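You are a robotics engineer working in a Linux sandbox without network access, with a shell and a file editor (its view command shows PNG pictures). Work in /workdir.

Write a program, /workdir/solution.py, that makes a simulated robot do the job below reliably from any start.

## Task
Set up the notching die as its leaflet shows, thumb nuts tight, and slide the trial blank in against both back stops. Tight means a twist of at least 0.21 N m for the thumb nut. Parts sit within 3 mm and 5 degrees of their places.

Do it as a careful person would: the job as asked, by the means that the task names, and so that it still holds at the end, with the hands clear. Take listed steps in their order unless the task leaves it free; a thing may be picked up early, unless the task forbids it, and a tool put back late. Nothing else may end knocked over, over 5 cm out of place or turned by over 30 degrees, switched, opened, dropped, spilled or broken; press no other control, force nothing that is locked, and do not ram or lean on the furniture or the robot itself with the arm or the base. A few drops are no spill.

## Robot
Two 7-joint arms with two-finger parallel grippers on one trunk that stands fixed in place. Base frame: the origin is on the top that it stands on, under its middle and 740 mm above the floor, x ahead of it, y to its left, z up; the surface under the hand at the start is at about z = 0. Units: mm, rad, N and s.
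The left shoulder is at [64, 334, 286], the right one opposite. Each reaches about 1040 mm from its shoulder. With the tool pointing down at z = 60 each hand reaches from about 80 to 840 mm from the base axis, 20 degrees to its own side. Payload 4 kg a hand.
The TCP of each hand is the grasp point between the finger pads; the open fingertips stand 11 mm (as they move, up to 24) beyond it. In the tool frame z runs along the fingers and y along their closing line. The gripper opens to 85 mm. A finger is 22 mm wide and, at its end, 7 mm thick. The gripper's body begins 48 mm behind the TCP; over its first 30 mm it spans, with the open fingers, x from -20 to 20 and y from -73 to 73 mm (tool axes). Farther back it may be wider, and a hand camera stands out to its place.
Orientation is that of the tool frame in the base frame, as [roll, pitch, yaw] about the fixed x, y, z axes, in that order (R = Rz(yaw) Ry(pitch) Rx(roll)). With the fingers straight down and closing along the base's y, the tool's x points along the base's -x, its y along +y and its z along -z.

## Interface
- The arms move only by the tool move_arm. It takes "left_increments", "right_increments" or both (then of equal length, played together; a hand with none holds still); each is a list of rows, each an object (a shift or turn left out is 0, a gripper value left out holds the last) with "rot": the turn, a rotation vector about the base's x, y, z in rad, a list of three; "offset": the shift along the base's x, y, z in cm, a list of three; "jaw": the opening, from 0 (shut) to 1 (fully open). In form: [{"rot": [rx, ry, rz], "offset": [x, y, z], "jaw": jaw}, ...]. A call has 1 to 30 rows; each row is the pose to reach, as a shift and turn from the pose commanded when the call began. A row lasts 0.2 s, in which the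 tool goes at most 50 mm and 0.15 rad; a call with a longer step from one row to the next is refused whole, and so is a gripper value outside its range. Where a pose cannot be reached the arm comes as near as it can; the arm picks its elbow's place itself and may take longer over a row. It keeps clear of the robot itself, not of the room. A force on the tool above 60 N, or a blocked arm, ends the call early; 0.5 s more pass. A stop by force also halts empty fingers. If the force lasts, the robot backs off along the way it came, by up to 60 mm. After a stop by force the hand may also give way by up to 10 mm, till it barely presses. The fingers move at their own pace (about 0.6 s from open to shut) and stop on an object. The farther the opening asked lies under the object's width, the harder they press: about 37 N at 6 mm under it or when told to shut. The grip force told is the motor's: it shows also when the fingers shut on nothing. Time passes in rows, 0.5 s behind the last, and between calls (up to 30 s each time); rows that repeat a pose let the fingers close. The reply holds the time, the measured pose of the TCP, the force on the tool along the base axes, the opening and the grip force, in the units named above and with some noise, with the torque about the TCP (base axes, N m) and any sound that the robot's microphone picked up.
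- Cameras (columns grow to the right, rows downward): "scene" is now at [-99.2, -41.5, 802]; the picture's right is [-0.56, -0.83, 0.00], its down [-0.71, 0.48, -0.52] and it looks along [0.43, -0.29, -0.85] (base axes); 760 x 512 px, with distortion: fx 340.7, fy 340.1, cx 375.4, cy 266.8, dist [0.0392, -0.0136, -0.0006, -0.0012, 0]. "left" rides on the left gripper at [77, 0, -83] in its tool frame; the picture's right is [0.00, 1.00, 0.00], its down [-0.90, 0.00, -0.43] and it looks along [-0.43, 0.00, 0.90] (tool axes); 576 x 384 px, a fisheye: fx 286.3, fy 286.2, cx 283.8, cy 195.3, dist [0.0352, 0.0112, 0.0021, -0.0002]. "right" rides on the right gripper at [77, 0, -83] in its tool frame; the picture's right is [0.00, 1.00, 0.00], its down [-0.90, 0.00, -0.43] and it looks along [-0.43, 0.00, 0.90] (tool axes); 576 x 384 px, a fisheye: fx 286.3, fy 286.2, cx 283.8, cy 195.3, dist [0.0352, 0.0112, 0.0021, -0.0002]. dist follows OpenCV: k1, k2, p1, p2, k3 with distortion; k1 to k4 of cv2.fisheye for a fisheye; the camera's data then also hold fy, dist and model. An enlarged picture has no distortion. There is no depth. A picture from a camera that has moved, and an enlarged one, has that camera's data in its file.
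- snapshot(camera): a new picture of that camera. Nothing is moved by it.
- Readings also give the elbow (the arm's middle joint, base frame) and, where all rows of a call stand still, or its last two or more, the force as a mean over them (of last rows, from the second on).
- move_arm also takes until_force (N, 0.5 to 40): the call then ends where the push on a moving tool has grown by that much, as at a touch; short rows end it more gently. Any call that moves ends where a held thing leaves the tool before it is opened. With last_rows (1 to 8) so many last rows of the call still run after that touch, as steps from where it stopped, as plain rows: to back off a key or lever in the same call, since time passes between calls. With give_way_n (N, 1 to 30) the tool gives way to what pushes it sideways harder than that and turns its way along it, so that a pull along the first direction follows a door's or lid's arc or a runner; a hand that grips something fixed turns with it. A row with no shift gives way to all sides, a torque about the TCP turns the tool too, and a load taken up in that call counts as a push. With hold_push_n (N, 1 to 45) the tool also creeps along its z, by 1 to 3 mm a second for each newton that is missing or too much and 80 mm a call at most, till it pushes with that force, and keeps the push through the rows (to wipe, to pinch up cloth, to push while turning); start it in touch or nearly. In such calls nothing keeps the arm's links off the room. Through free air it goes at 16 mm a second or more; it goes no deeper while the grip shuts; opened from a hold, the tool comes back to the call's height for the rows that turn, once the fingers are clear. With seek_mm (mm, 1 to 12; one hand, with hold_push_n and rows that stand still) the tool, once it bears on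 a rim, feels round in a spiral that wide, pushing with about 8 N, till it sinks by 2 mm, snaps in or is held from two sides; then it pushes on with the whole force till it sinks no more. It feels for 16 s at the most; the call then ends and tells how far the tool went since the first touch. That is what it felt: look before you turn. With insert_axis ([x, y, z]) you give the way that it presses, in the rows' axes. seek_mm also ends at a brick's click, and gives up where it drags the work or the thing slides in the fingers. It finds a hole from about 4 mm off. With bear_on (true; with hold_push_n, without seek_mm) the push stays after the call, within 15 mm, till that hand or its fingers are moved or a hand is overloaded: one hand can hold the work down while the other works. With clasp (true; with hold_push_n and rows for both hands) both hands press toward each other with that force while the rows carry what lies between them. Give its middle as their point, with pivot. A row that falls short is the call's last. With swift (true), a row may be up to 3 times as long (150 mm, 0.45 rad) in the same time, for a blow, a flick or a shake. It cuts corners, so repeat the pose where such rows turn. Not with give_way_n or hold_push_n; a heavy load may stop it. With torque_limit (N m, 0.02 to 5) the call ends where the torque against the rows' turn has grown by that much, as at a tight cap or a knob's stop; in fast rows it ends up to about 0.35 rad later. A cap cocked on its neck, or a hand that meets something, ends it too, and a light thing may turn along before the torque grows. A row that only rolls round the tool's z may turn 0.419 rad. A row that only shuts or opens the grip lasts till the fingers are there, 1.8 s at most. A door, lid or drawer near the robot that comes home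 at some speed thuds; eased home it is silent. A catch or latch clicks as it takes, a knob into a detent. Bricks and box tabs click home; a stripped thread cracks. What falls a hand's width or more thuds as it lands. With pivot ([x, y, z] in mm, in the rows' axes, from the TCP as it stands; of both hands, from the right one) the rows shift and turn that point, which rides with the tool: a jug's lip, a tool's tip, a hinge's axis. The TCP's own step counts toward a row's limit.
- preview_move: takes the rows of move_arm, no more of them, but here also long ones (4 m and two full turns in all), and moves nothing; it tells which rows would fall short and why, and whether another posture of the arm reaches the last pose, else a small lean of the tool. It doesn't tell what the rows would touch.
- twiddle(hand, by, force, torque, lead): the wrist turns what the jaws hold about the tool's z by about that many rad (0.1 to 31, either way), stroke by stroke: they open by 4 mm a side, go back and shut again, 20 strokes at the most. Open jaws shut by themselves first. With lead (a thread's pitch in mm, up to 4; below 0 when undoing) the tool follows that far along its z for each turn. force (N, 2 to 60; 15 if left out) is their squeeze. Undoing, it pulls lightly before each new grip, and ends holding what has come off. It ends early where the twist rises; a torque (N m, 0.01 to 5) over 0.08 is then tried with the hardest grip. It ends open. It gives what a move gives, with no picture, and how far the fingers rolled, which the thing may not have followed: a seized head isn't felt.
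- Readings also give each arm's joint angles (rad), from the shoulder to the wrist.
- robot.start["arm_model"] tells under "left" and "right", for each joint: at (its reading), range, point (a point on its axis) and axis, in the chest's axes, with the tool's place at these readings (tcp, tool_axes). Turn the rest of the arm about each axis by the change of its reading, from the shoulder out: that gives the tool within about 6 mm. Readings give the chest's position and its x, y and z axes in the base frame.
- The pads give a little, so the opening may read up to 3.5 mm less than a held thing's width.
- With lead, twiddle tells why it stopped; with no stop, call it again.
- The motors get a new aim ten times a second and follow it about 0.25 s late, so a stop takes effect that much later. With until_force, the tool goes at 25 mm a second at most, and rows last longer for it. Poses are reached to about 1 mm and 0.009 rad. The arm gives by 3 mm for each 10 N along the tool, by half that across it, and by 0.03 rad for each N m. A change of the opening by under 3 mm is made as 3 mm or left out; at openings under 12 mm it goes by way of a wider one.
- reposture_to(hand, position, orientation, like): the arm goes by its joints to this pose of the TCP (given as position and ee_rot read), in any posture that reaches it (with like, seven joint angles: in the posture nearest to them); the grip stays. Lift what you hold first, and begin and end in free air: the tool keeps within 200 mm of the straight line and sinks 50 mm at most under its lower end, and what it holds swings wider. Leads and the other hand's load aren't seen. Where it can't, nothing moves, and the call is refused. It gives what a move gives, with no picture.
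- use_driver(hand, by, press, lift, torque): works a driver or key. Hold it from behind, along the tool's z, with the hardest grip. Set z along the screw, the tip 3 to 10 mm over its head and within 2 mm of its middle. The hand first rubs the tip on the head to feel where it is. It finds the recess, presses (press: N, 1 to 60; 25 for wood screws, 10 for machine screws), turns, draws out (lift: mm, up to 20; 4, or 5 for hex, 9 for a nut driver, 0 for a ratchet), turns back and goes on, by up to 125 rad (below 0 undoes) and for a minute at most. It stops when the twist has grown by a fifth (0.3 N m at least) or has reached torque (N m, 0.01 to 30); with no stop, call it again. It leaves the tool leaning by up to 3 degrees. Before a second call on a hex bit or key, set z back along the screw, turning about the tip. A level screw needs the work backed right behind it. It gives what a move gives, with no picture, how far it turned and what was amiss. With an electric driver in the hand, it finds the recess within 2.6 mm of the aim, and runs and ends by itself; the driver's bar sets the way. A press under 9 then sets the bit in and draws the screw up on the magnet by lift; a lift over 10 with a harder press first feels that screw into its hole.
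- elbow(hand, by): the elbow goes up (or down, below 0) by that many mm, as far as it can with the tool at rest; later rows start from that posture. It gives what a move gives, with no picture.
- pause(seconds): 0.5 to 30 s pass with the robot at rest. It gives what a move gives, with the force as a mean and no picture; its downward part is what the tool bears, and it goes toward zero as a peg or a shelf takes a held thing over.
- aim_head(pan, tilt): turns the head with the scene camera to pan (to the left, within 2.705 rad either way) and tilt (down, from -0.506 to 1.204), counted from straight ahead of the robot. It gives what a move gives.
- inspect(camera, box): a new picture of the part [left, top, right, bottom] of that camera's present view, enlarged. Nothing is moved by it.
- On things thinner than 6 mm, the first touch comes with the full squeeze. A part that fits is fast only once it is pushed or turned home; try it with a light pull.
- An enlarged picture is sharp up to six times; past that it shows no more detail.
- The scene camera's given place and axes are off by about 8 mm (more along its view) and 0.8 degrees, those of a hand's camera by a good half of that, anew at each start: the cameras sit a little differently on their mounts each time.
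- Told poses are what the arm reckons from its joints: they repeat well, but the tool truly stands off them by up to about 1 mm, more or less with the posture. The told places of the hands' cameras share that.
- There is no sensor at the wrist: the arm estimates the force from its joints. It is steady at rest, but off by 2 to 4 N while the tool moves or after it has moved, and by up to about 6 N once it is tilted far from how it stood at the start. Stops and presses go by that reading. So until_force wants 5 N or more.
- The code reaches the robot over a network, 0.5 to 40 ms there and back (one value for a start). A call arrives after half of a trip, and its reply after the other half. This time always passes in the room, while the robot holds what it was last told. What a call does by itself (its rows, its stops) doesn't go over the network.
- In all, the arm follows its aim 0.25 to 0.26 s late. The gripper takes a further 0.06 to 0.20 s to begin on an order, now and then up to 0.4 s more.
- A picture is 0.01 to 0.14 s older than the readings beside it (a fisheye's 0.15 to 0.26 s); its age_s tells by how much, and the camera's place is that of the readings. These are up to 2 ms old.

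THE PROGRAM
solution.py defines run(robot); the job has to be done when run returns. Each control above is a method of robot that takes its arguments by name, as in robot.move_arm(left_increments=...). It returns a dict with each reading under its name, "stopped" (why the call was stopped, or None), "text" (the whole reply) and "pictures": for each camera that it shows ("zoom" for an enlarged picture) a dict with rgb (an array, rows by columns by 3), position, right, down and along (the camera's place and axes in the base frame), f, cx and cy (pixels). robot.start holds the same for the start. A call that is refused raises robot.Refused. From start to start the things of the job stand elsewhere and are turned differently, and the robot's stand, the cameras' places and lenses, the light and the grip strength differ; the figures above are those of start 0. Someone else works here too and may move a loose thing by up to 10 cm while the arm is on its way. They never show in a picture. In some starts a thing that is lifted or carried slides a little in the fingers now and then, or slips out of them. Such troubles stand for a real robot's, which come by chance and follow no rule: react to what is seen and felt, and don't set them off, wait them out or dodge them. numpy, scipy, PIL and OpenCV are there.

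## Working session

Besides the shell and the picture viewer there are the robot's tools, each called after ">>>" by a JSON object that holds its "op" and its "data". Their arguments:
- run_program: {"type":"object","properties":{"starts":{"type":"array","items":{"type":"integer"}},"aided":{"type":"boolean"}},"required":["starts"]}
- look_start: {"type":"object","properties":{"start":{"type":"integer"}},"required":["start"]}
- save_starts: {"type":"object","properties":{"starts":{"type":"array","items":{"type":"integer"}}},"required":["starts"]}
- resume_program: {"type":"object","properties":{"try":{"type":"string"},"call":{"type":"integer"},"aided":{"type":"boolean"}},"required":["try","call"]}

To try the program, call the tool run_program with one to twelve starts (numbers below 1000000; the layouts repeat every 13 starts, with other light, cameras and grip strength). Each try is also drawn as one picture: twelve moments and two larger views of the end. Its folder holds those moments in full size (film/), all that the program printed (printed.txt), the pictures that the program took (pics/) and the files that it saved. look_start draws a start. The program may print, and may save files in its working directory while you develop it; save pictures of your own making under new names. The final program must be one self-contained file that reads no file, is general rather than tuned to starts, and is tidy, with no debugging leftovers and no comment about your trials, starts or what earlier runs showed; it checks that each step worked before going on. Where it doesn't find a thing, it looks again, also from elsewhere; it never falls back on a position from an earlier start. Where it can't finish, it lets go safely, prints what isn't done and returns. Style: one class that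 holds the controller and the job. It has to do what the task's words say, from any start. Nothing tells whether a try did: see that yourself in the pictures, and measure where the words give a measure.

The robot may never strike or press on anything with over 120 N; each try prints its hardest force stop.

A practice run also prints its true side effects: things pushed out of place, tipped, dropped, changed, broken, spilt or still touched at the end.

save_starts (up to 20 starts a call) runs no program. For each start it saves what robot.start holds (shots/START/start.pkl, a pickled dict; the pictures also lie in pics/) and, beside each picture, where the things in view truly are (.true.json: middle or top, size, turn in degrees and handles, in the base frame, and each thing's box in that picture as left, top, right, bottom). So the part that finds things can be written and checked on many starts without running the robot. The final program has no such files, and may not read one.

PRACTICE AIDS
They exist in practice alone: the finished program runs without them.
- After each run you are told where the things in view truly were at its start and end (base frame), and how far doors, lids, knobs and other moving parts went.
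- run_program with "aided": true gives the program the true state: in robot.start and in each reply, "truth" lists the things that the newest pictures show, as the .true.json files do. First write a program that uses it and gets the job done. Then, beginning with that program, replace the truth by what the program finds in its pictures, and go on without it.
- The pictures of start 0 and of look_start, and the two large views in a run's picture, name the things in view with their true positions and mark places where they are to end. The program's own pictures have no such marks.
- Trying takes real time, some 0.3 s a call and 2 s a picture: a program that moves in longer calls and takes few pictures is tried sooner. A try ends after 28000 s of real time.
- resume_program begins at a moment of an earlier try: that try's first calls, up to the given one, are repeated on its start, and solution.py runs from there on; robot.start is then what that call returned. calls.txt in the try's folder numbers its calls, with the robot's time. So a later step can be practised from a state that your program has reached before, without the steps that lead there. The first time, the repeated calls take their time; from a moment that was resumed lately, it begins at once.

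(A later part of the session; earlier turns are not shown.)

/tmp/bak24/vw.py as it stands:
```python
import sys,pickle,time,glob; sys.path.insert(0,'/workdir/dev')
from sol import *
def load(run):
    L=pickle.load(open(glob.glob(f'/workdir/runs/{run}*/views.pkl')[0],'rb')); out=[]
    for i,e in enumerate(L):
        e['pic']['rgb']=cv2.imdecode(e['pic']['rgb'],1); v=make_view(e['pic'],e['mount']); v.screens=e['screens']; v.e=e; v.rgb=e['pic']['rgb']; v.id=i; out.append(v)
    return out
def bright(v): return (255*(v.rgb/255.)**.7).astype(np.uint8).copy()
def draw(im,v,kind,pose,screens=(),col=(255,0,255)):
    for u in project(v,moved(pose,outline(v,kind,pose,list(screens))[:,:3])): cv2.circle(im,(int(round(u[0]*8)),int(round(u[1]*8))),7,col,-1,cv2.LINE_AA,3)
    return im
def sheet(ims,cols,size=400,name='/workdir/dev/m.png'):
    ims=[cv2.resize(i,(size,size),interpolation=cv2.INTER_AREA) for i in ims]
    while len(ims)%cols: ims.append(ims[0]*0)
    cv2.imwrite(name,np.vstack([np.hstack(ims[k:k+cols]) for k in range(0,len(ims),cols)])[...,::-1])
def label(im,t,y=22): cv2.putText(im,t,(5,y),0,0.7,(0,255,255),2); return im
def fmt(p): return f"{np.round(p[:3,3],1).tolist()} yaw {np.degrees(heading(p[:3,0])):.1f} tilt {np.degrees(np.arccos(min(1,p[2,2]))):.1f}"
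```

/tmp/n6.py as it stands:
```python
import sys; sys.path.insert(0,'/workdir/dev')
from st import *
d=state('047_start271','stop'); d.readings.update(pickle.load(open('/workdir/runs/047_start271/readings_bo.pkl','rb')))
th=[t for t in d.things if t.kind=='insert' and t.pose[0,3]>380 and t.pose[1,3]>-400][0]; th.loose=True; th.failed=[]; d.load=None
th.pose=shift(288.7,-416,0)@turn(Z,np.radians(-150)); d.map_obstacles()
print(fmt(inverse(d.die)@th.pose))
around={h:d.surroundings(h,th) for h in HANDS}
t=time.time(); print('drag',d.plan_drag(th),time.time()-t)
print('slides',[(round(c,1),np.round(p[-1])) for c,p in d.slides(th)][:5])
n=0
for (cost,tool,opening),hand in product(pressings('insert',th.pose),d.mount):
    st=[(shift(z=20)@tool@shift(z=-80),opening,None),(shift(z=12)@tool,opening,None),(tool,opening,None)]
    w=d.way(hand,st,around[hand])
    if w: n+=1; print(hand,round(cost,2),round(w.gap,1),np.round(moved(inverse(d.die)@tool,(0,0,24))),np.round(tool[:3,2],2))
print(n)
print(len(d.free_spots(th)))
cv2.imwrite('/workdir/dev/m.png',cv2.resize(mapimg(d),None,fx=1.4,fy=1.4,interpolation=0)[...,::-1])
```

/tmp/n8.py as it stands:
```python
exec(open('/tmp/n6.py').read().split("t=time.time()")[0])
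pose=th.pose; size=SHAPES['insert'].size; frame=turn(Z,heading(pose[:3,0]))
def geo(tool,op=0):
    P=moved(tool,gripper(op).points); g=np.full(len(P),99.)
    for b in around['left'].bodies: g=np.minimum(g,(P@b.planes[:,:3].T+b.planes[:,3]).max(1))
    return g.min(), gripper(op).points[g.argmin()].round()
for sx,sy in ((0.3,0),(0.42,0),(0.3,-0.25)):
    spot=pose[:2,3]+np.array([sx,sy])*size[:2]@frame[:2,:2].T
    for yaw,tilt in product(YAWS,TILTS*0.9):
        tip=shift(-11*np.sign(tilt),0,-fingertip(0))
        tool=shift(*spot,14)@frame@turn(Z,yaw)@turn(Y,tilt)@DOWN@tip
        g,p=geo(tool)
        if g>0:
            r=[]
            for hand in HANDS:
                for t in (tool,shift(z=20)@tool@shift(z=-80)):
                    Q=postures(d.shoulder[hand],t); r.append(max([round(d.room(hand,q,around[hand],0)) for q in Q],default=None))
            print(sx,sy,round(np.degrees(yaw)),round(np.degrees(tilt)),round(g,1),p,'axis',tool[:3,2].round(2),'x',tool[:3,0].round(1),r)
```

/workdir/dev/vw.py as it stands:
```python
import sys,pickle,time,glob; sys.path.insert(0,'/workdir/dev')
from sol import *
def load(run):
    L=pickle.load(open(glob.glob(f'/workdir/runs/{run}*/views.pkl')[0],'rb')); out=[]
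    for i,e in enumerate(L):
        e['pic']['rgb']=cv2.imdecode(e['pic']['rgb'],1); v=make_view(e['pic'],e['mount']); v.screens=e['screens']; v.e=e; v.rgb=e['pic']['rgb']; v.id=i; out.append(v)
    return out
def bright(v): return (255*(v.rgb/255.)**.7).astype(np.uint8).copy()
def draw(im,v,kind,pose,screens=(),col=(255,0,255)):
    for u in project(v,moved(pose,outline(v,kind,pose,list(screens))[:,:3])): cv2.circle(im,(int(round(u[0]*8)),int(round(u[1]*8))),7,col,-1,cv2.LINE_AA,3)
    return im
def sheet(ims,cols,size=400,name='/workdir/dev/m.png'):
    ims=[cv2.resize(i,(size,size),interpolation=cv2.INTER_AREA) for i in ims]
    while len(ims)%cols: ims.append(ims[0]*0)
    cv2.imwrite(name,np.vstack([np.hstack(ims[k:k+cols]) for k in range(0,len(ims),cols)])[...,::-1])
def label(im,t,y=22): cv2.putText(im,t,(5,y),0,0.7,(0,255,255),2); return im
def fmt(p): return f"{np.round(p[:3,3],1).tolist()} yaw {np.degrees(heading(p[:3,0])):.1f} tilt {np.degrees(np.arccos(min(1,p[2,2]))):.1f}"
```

View /workdir/runs/049_start285/film.png

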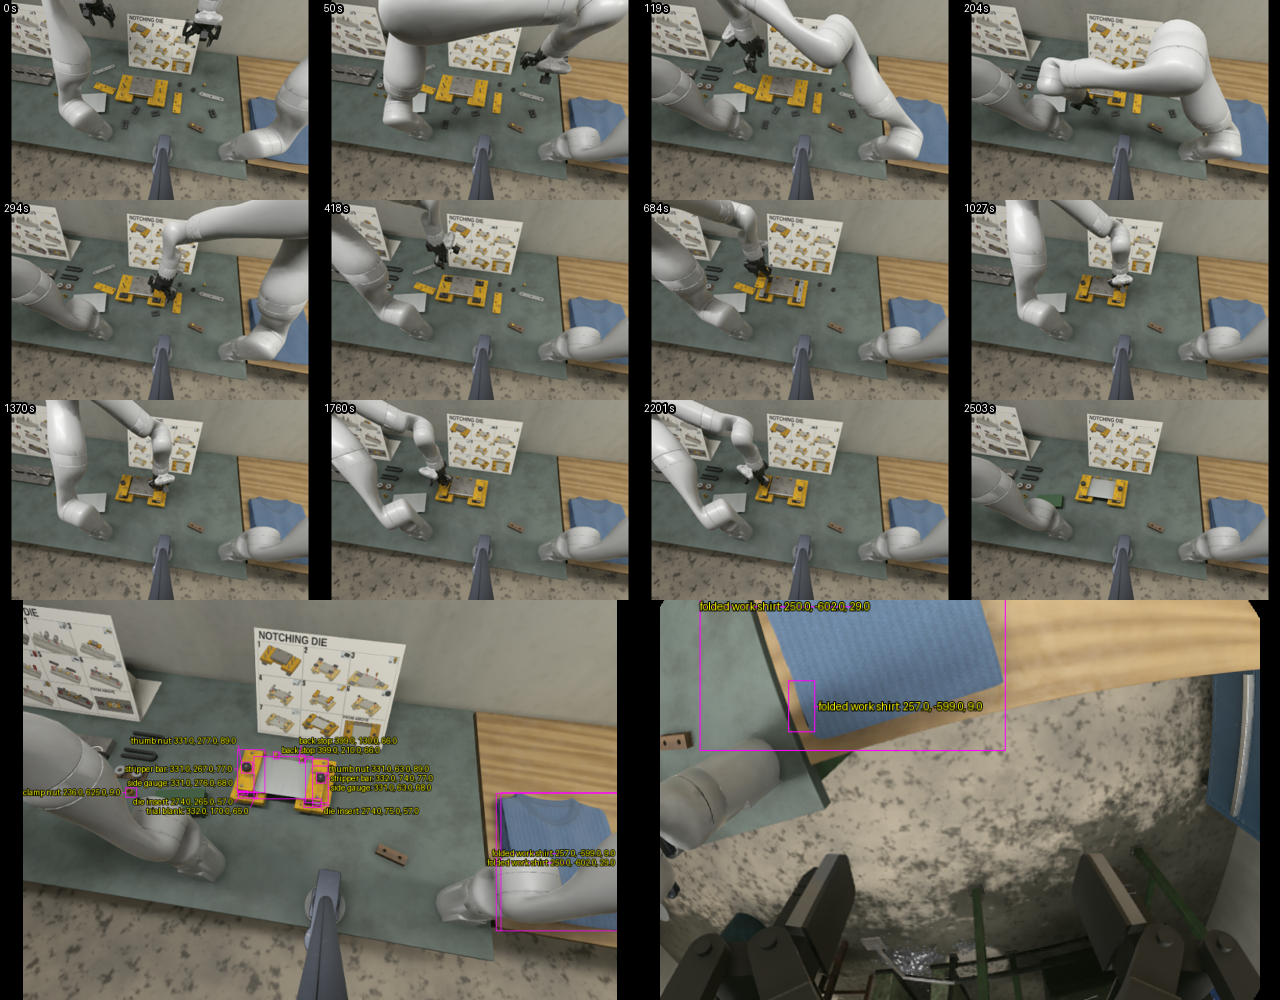

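```bash
cd /workdir; cat /tmp/n5.py; ls runs/049_start285/pics | tail -24; ls runs/049_start285/film; tail -30 runs/049_start285/calls.txt; cat runs/049_start285/printed.txt | tail
```

```text
import sys; sys.path.insert(0,'/workdir/dev')
from vw import *
import json
run,px,py=sys.argv[1],float(sys.argv[2]),float(sys.argv[3]); a,b=int(sys.argv[4]),int(sys.argv[5])
ims=[]
for f in sorted(glob.glob(f'/workdir/runs/{run}/pics/*_zoom.png'))[a:b]:
    j=json.load(open(f[:-3]+'json')); rgb=cv2.imread(f)[...,::-1].copy()
    if not ims: print(j)
    R=np.array([j['right'],j['down'],j['along']]); l=R@(np.array([px,py,7])-j['position'])
    if l[2]<10: continue
    fx=j.get('f',j.get('fx')); c=np.array([j['cx'],j['cy']])+fx*l[:2]/l[2]
    if not (20<c[0]<rgb.shape[1]-20 and 20<c[1]<rgb.shape[0]-20): continue
    s=int(fx*95/np.linalg.norm(l)); im=cv2.resize(cv2.getRectSubPix(rgb,(2*s,2*s),tuple(map(float,c))),(200,200))
    im=(255*(im/255.)**.7).astype(np.uint8); ims.append(label(im,f.split('/')[-1][:3]))
sheet(ims[:30],6,200)
379_zoom.json
379_zoom.png
388_zoom.json
388_zoom.png
390_zoom.json
390_zoom.png
394_zoom.json
394_zoom.png
398_zoom.json
398_zoom.png
685_zoom.json
685_zoom.png
689_zoom.json
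689_zoom.png
977_zoom.json
977_zoom.png
981_zoom.json
981_zoom.png
984_zoom.json
984_zoom.png
988_zoom.json
988_zoom.png
990_zoom.json
990_zoom.png
00_0s.png
01_50s.png
02_119s.png
03_204s.png
04_294s.png
05_418s.png
06_684s.png
07_1027s.png
08_1370s.png
09_1760s.png
10_2201s.png
11_2503s.png
997 2427.0 s inspect
998 2428.4 s move_arm
999 2433.1 s move_arm
1000 2434.9 s move_arm
1001 2435.8 s move_arm
1002 2437.9 s move_arm
1003 2439.4 s move_arm
1004 2442.7 s reposture_to
1005 2445.8 s reposture_to
1006 2448.9 s reposture_to
1007 2449.8 s move_arm
1008 2454.5 s reposture_to
1009 2457.7 s reposture_to
1010 2461.5 s reposture_to
1011 2464.6 s reposture_to
1012 2468.1 s reposture_to
1013 2469.1 s move_arm
1014 2469.1 s inspect
1015 2478.8 s reposture_to
1016 2480.2 s move_arm
1017 2481.2 s move_arm
1018 2483.1 s move_arm
1019 2486.6 s move_arm
1020 2490.4 s move_arm
1021 2491.7 s move_arm
1022 2494.3 s move_arm
1023 2494.3 s inspect
1024 2498.7 s reposture_to
1025 2502.5 s reposture_to
1026 2503.4 s move_arm
A nut is down; the twist read 0.31 N m.
A nut is down; the twist read 0.27 N m.
Trying again, since the left arm finds no free way.
The die is set up and the blank is in.
```

```bash
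cd /workdir; sed -e 's/np.array(\[px,py,7\])/np.array([px,py,60])/' -e 's/fx\*95/fx*50/' -e 's/sheet(ims\[:30\],6,200)/ims=[ims[int(i)] for i in np.linspace(0,len(ims)-1,min(18,len(ims)))]; sheet(ims,6,200)/' -e 's/if not ims: print(j)/pass/' /tmp/n5.py > /tmp/n8.py; python3 /tmp/n8.py 049_start285 388 75 10 400
```

```text
(no output)
```

View /workdir/dev/m.png

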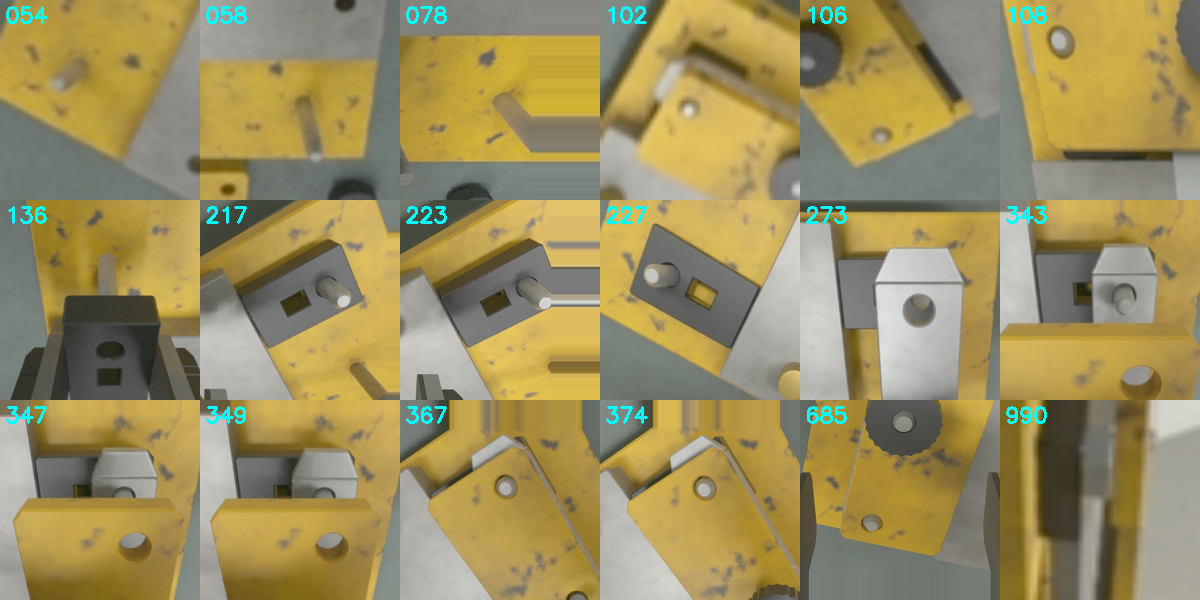

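```bash
cd /workdir; cmp solution.py dev/final_b.py && cmp solution.py runs/049_start288/solution.py && echo same; grep -n -B14 -A3 'slipped")\|was not gripped' solution.py | cut -c1-140; for s in 283 284 288; do echo == $s; cat runs/049_start$s/printed.txt | cut -c1-200 | head -20; grep -v "move_arm$\|inspect$\|reposture_to$\|twiddle$\|aim_head$" runs/049_start$s/calls.txt | head; done; grep -n "#" solution.py | cut -c1-130; sed -n 1,25p solution.py; grep -n "^class " solution.py
```

```text
same
1103-        self.fed = False
1104-        self.undone = [f"setting the {kind}s" for kind in STEPS] + ["tightening the nuts", "sliding the blank in"]
1105-        self.mat = np.zeros(GRID.shape[:2], bool)
1106-        self.stuff = np.zeros(GRID.shape[:2], bool)
1107-        self.barred = np.zeros(GRID.shape[:2], bool)
1108-        self.map_obstacles()
1109-
1110-    # ------------------------------------------------------------------ readings and plain moves
1111-
1112-    def command(self, control, **arguments):
1113-        """Calls one of the robot's controls; returns why it was stopped, or None."""
1114-        self.readings.update(getattr(self.robot, control)(**arguments))
1115-        stopped = self.readings["stopped"]
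1116-        if self.load and ("left the tool" in (stopped or "") or not self.holding(self.load)):
1117:            raise RuntimeError(f"the {self.load.thing.kind} slipped")
1118-        return stopped
1119-
1120-    def tool(self, hand):
--
1780-                return False
1781-            thing.pose = pose
1782-            length, angle = misplaced(kind, pose, planned)
1783-            if not near and (length > np.clip(plan.gap - 1.5, 1.2, 3) or angle > 0.06):
1784-                return False
1785-        tool, drawn, lifted, hover = thing.pose @ inverse(planned) @ plan.path
1786-        self.move(hand, lifted)
1787-        if not any(self.meets(hand, goal, 3.5) for goal in (drawn, tool) if apart(self.tool(hand), goal)[0] > 1.5):
1788-            self.set_jaws(hand, 0)
1789-        grip = inverse(thing.pose) @ self.tool(hand)
1790-        load = SimpleNamespace(thing=thing, hand=hand, width=plan.width, grip=grip, first_grip=grip)
1791-        if not self.holding(load):
1792-            self.set_jaws(hand, plan.opening)
1793-            self.move(hand, shift(*drawn[:2, 3] - self.tool(hand)[:2, 3]) @ self.tool(hand), lifted, hover, step=15)
1794:            raise RuntimeError(f"the {kind} was not gripped")
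1795-        self.load = load
1796-        if self.follow(hand, [drawn, lifted], step=5, until_force=25):
1797-            self.follow(hand, [drawn], step=5, until_force=12)
--
2189-                self.move(hand, ledge.outside, step=12, rest=2)
2190-            views.append(self.look(hand, blank.pose[:3, 3], 200))
2191-        pose, share = align(views, "blank", blank.pose, (3, 3, 2, 0, 0, 0.02), self.bodies(blank))
2192-        blank.failed.append(ledge.flat)
2193-        if share < 0.7 or apart(pose, blank.pose)[0] > (9 if hand in self.mount else 16):
2194-            raise RuntimeError("the blank lies otherwise than it was seen")
2195-        if self.meets(hand, ledge.tool, 5, 8):
2196-            self.move(hand, ledge.outside, step=8)
2197-            raise RuntimeError("the fingers met something under the blank")
2198-        self.set_jaws(hand, 0)
2199-        load = SimpleNamespace(thing=blank, hand=hand, width=1, grip=ledge.grip, jams=0)
2200-        if not self.holding(load):
2201-            self.set_jaws(hand, ledge.opening)
2202-            self.move(hand, ledge.outside, step=8)
2203:            raise RuntimeError("the blank was not gripped")
2204-        self.load = load
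2205-        self.move(hand, shift(z=15) @ ledge.tool, self.aloft(hand, ledge.tool), step=8, rest=2)
2206-        self.mat |= footprint(placed(SHAPES["blank"].bodies, blank.pose), 0) & ~self.stuff & (GRID[..., 0] > self.edge)
== 283
Trying again, since the insert was not gripped.
A nut is down; the twist read 0.40 N m.
A nut is down; the twist read 0.45 N m.
The die is set up and the blank is in.
127 310.7 s pause
== 284
Trying again, since the nut slipped.
A nut is down; the twist read 0.36 N m.
A nut is down; the twist read 0.30 N m.
The die is set up and the blank is in.
386 869.4 s pause
== 288
Trying again, since the nut slipped.
A nut is down; the twist read 0.48 N m.
A nut is down; the twist read 0.36 N m.
The die is set up and the blank is in.
310 597.7 s pause
20:# ---------------------------------------------------------------------------- rigid motions
79:# ---------------------------------------------------------------------------- shapes
201:# ---------------------------------------------------------------------------- the robot
374:# ---------------------------------------------------------------------------- pictures
811:# ---------------------------------------------------------------------------- the leaflet's steps
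939:# ---------------------------------------------------------------------------- the blank
1049:# ---------------------------------------------------------------------------- controller and job
1110:    # ------------------------------------------------------------------ readings and plain moves
1200:    # ------------------------------------------------------------------ keeping clear
1382:    # ------------------------------------------------------------------ looking
1660:    # ------------------------------------------------------------------ planning
1746:    # ------------------------------------------------------------------ taking and setting down
2055:    # ------------------------------------------------------------------ the blank
2381:    # ------------------------------------------------------------------ the job
"""Sets up the notching die as its leaflet shows and slides the trial blank in.

Lengths are in mm, angles in rad, poses are 4 x 4 matrices in the base frame. The die's own
frame lies on the bench midway between the two studs, with x towards the back stops.
"""
from contextlib import suppress
from functools import lru_cache
from itertools import product
from types import SimpleNamespace

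import cv2
import numpy as np
from scipy import ndimage
from scipy.optimize import least_squares
from scipy.sparse import coo_matrix
from scipy.sparse.csgraph import dijkstra
from scipy.spatial import ConvexHull
from scipy.spatial.transform import Rotation

# ---------------------------------------------------------------------------- rigid motions

X, Y, Z = np.eye(3)


def turn(axis, angle=1.0):
1075:class DieSetter:
```

View /workdir/runs/049_start284/film.png

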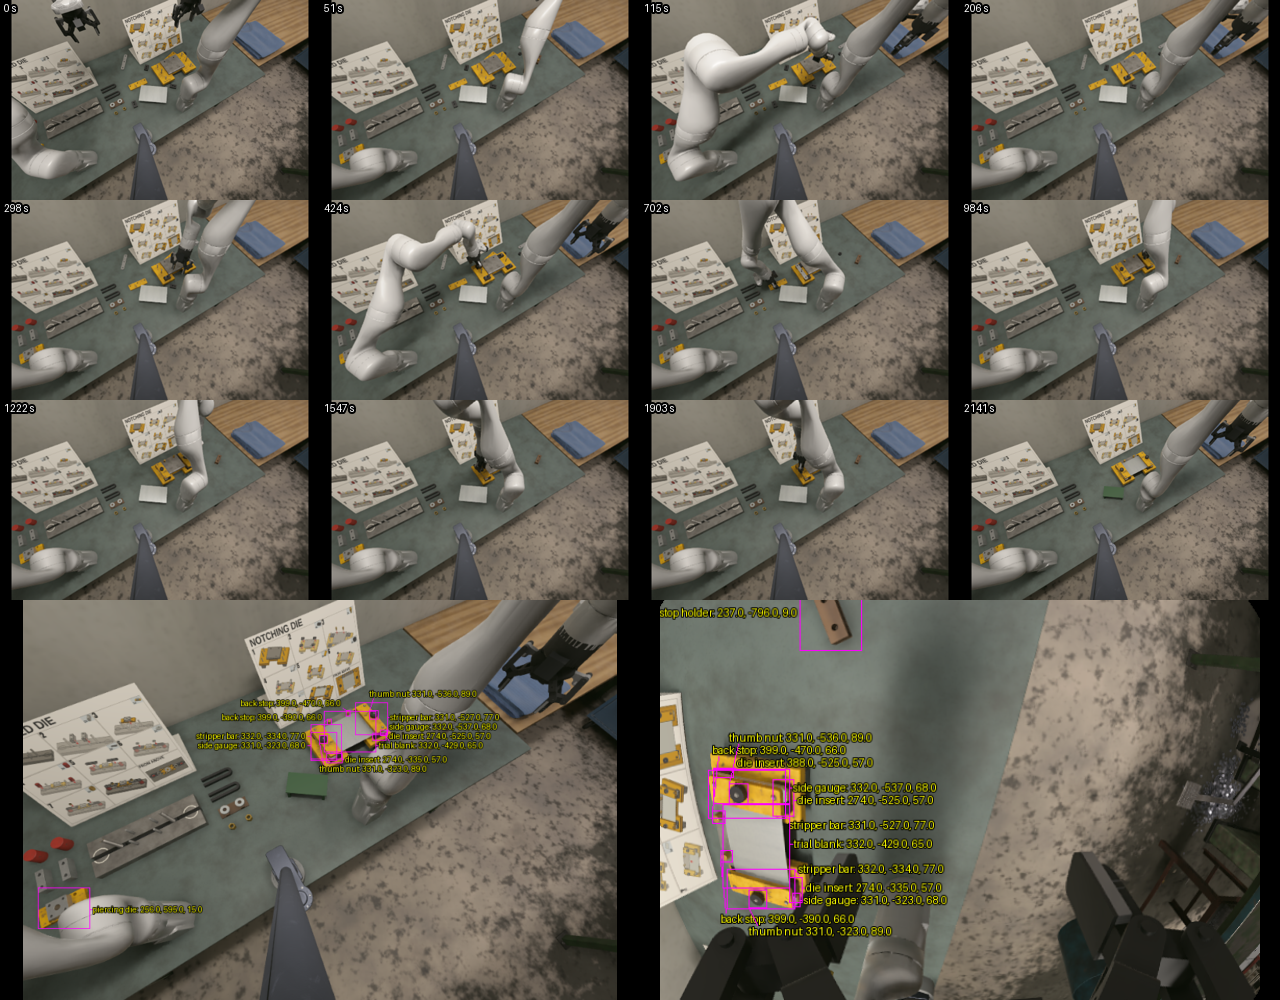

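View /workdir/runs/049_start288/film.png

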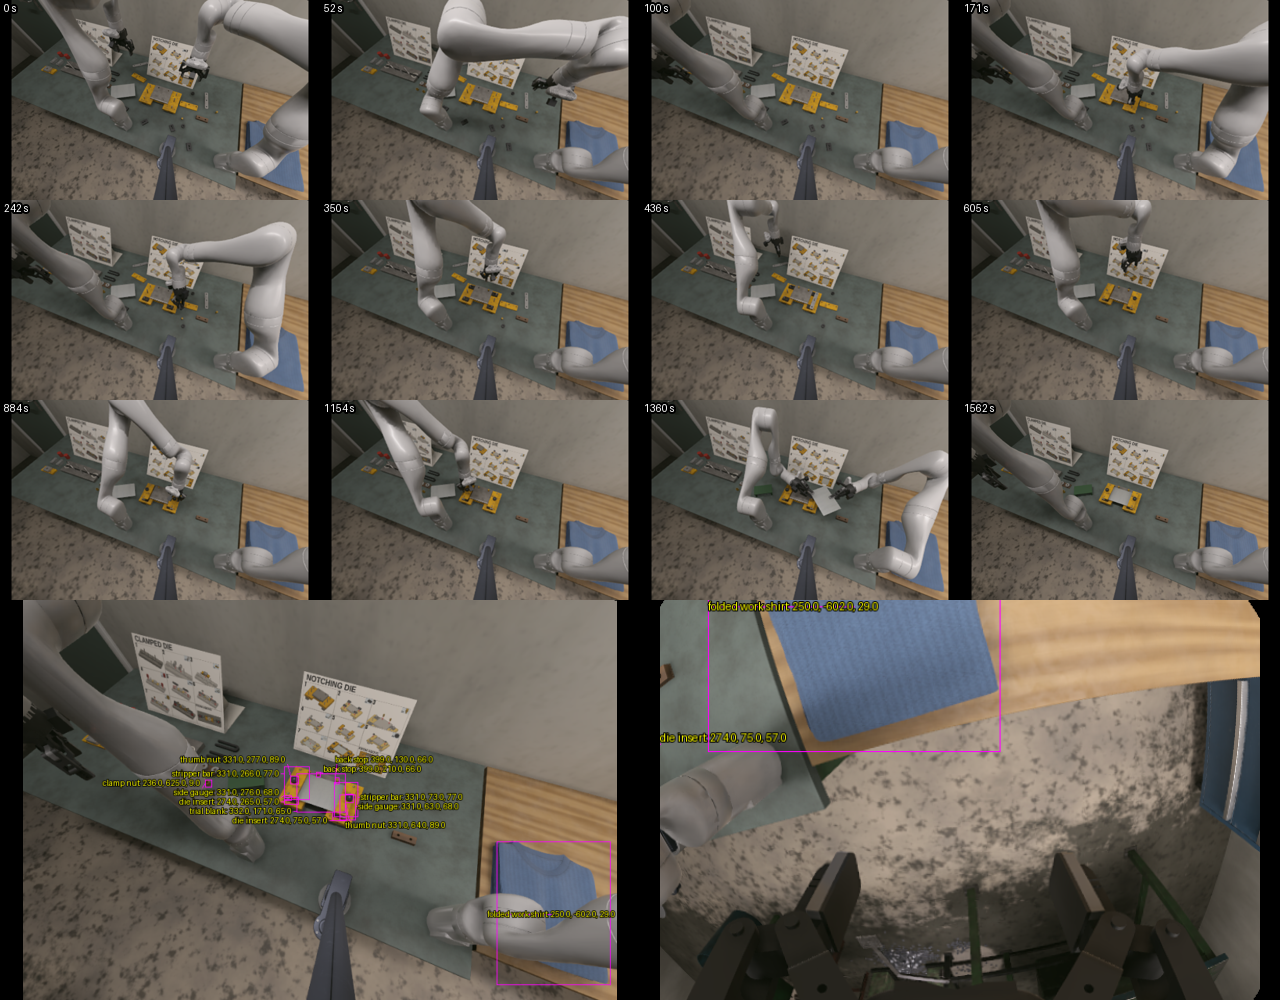

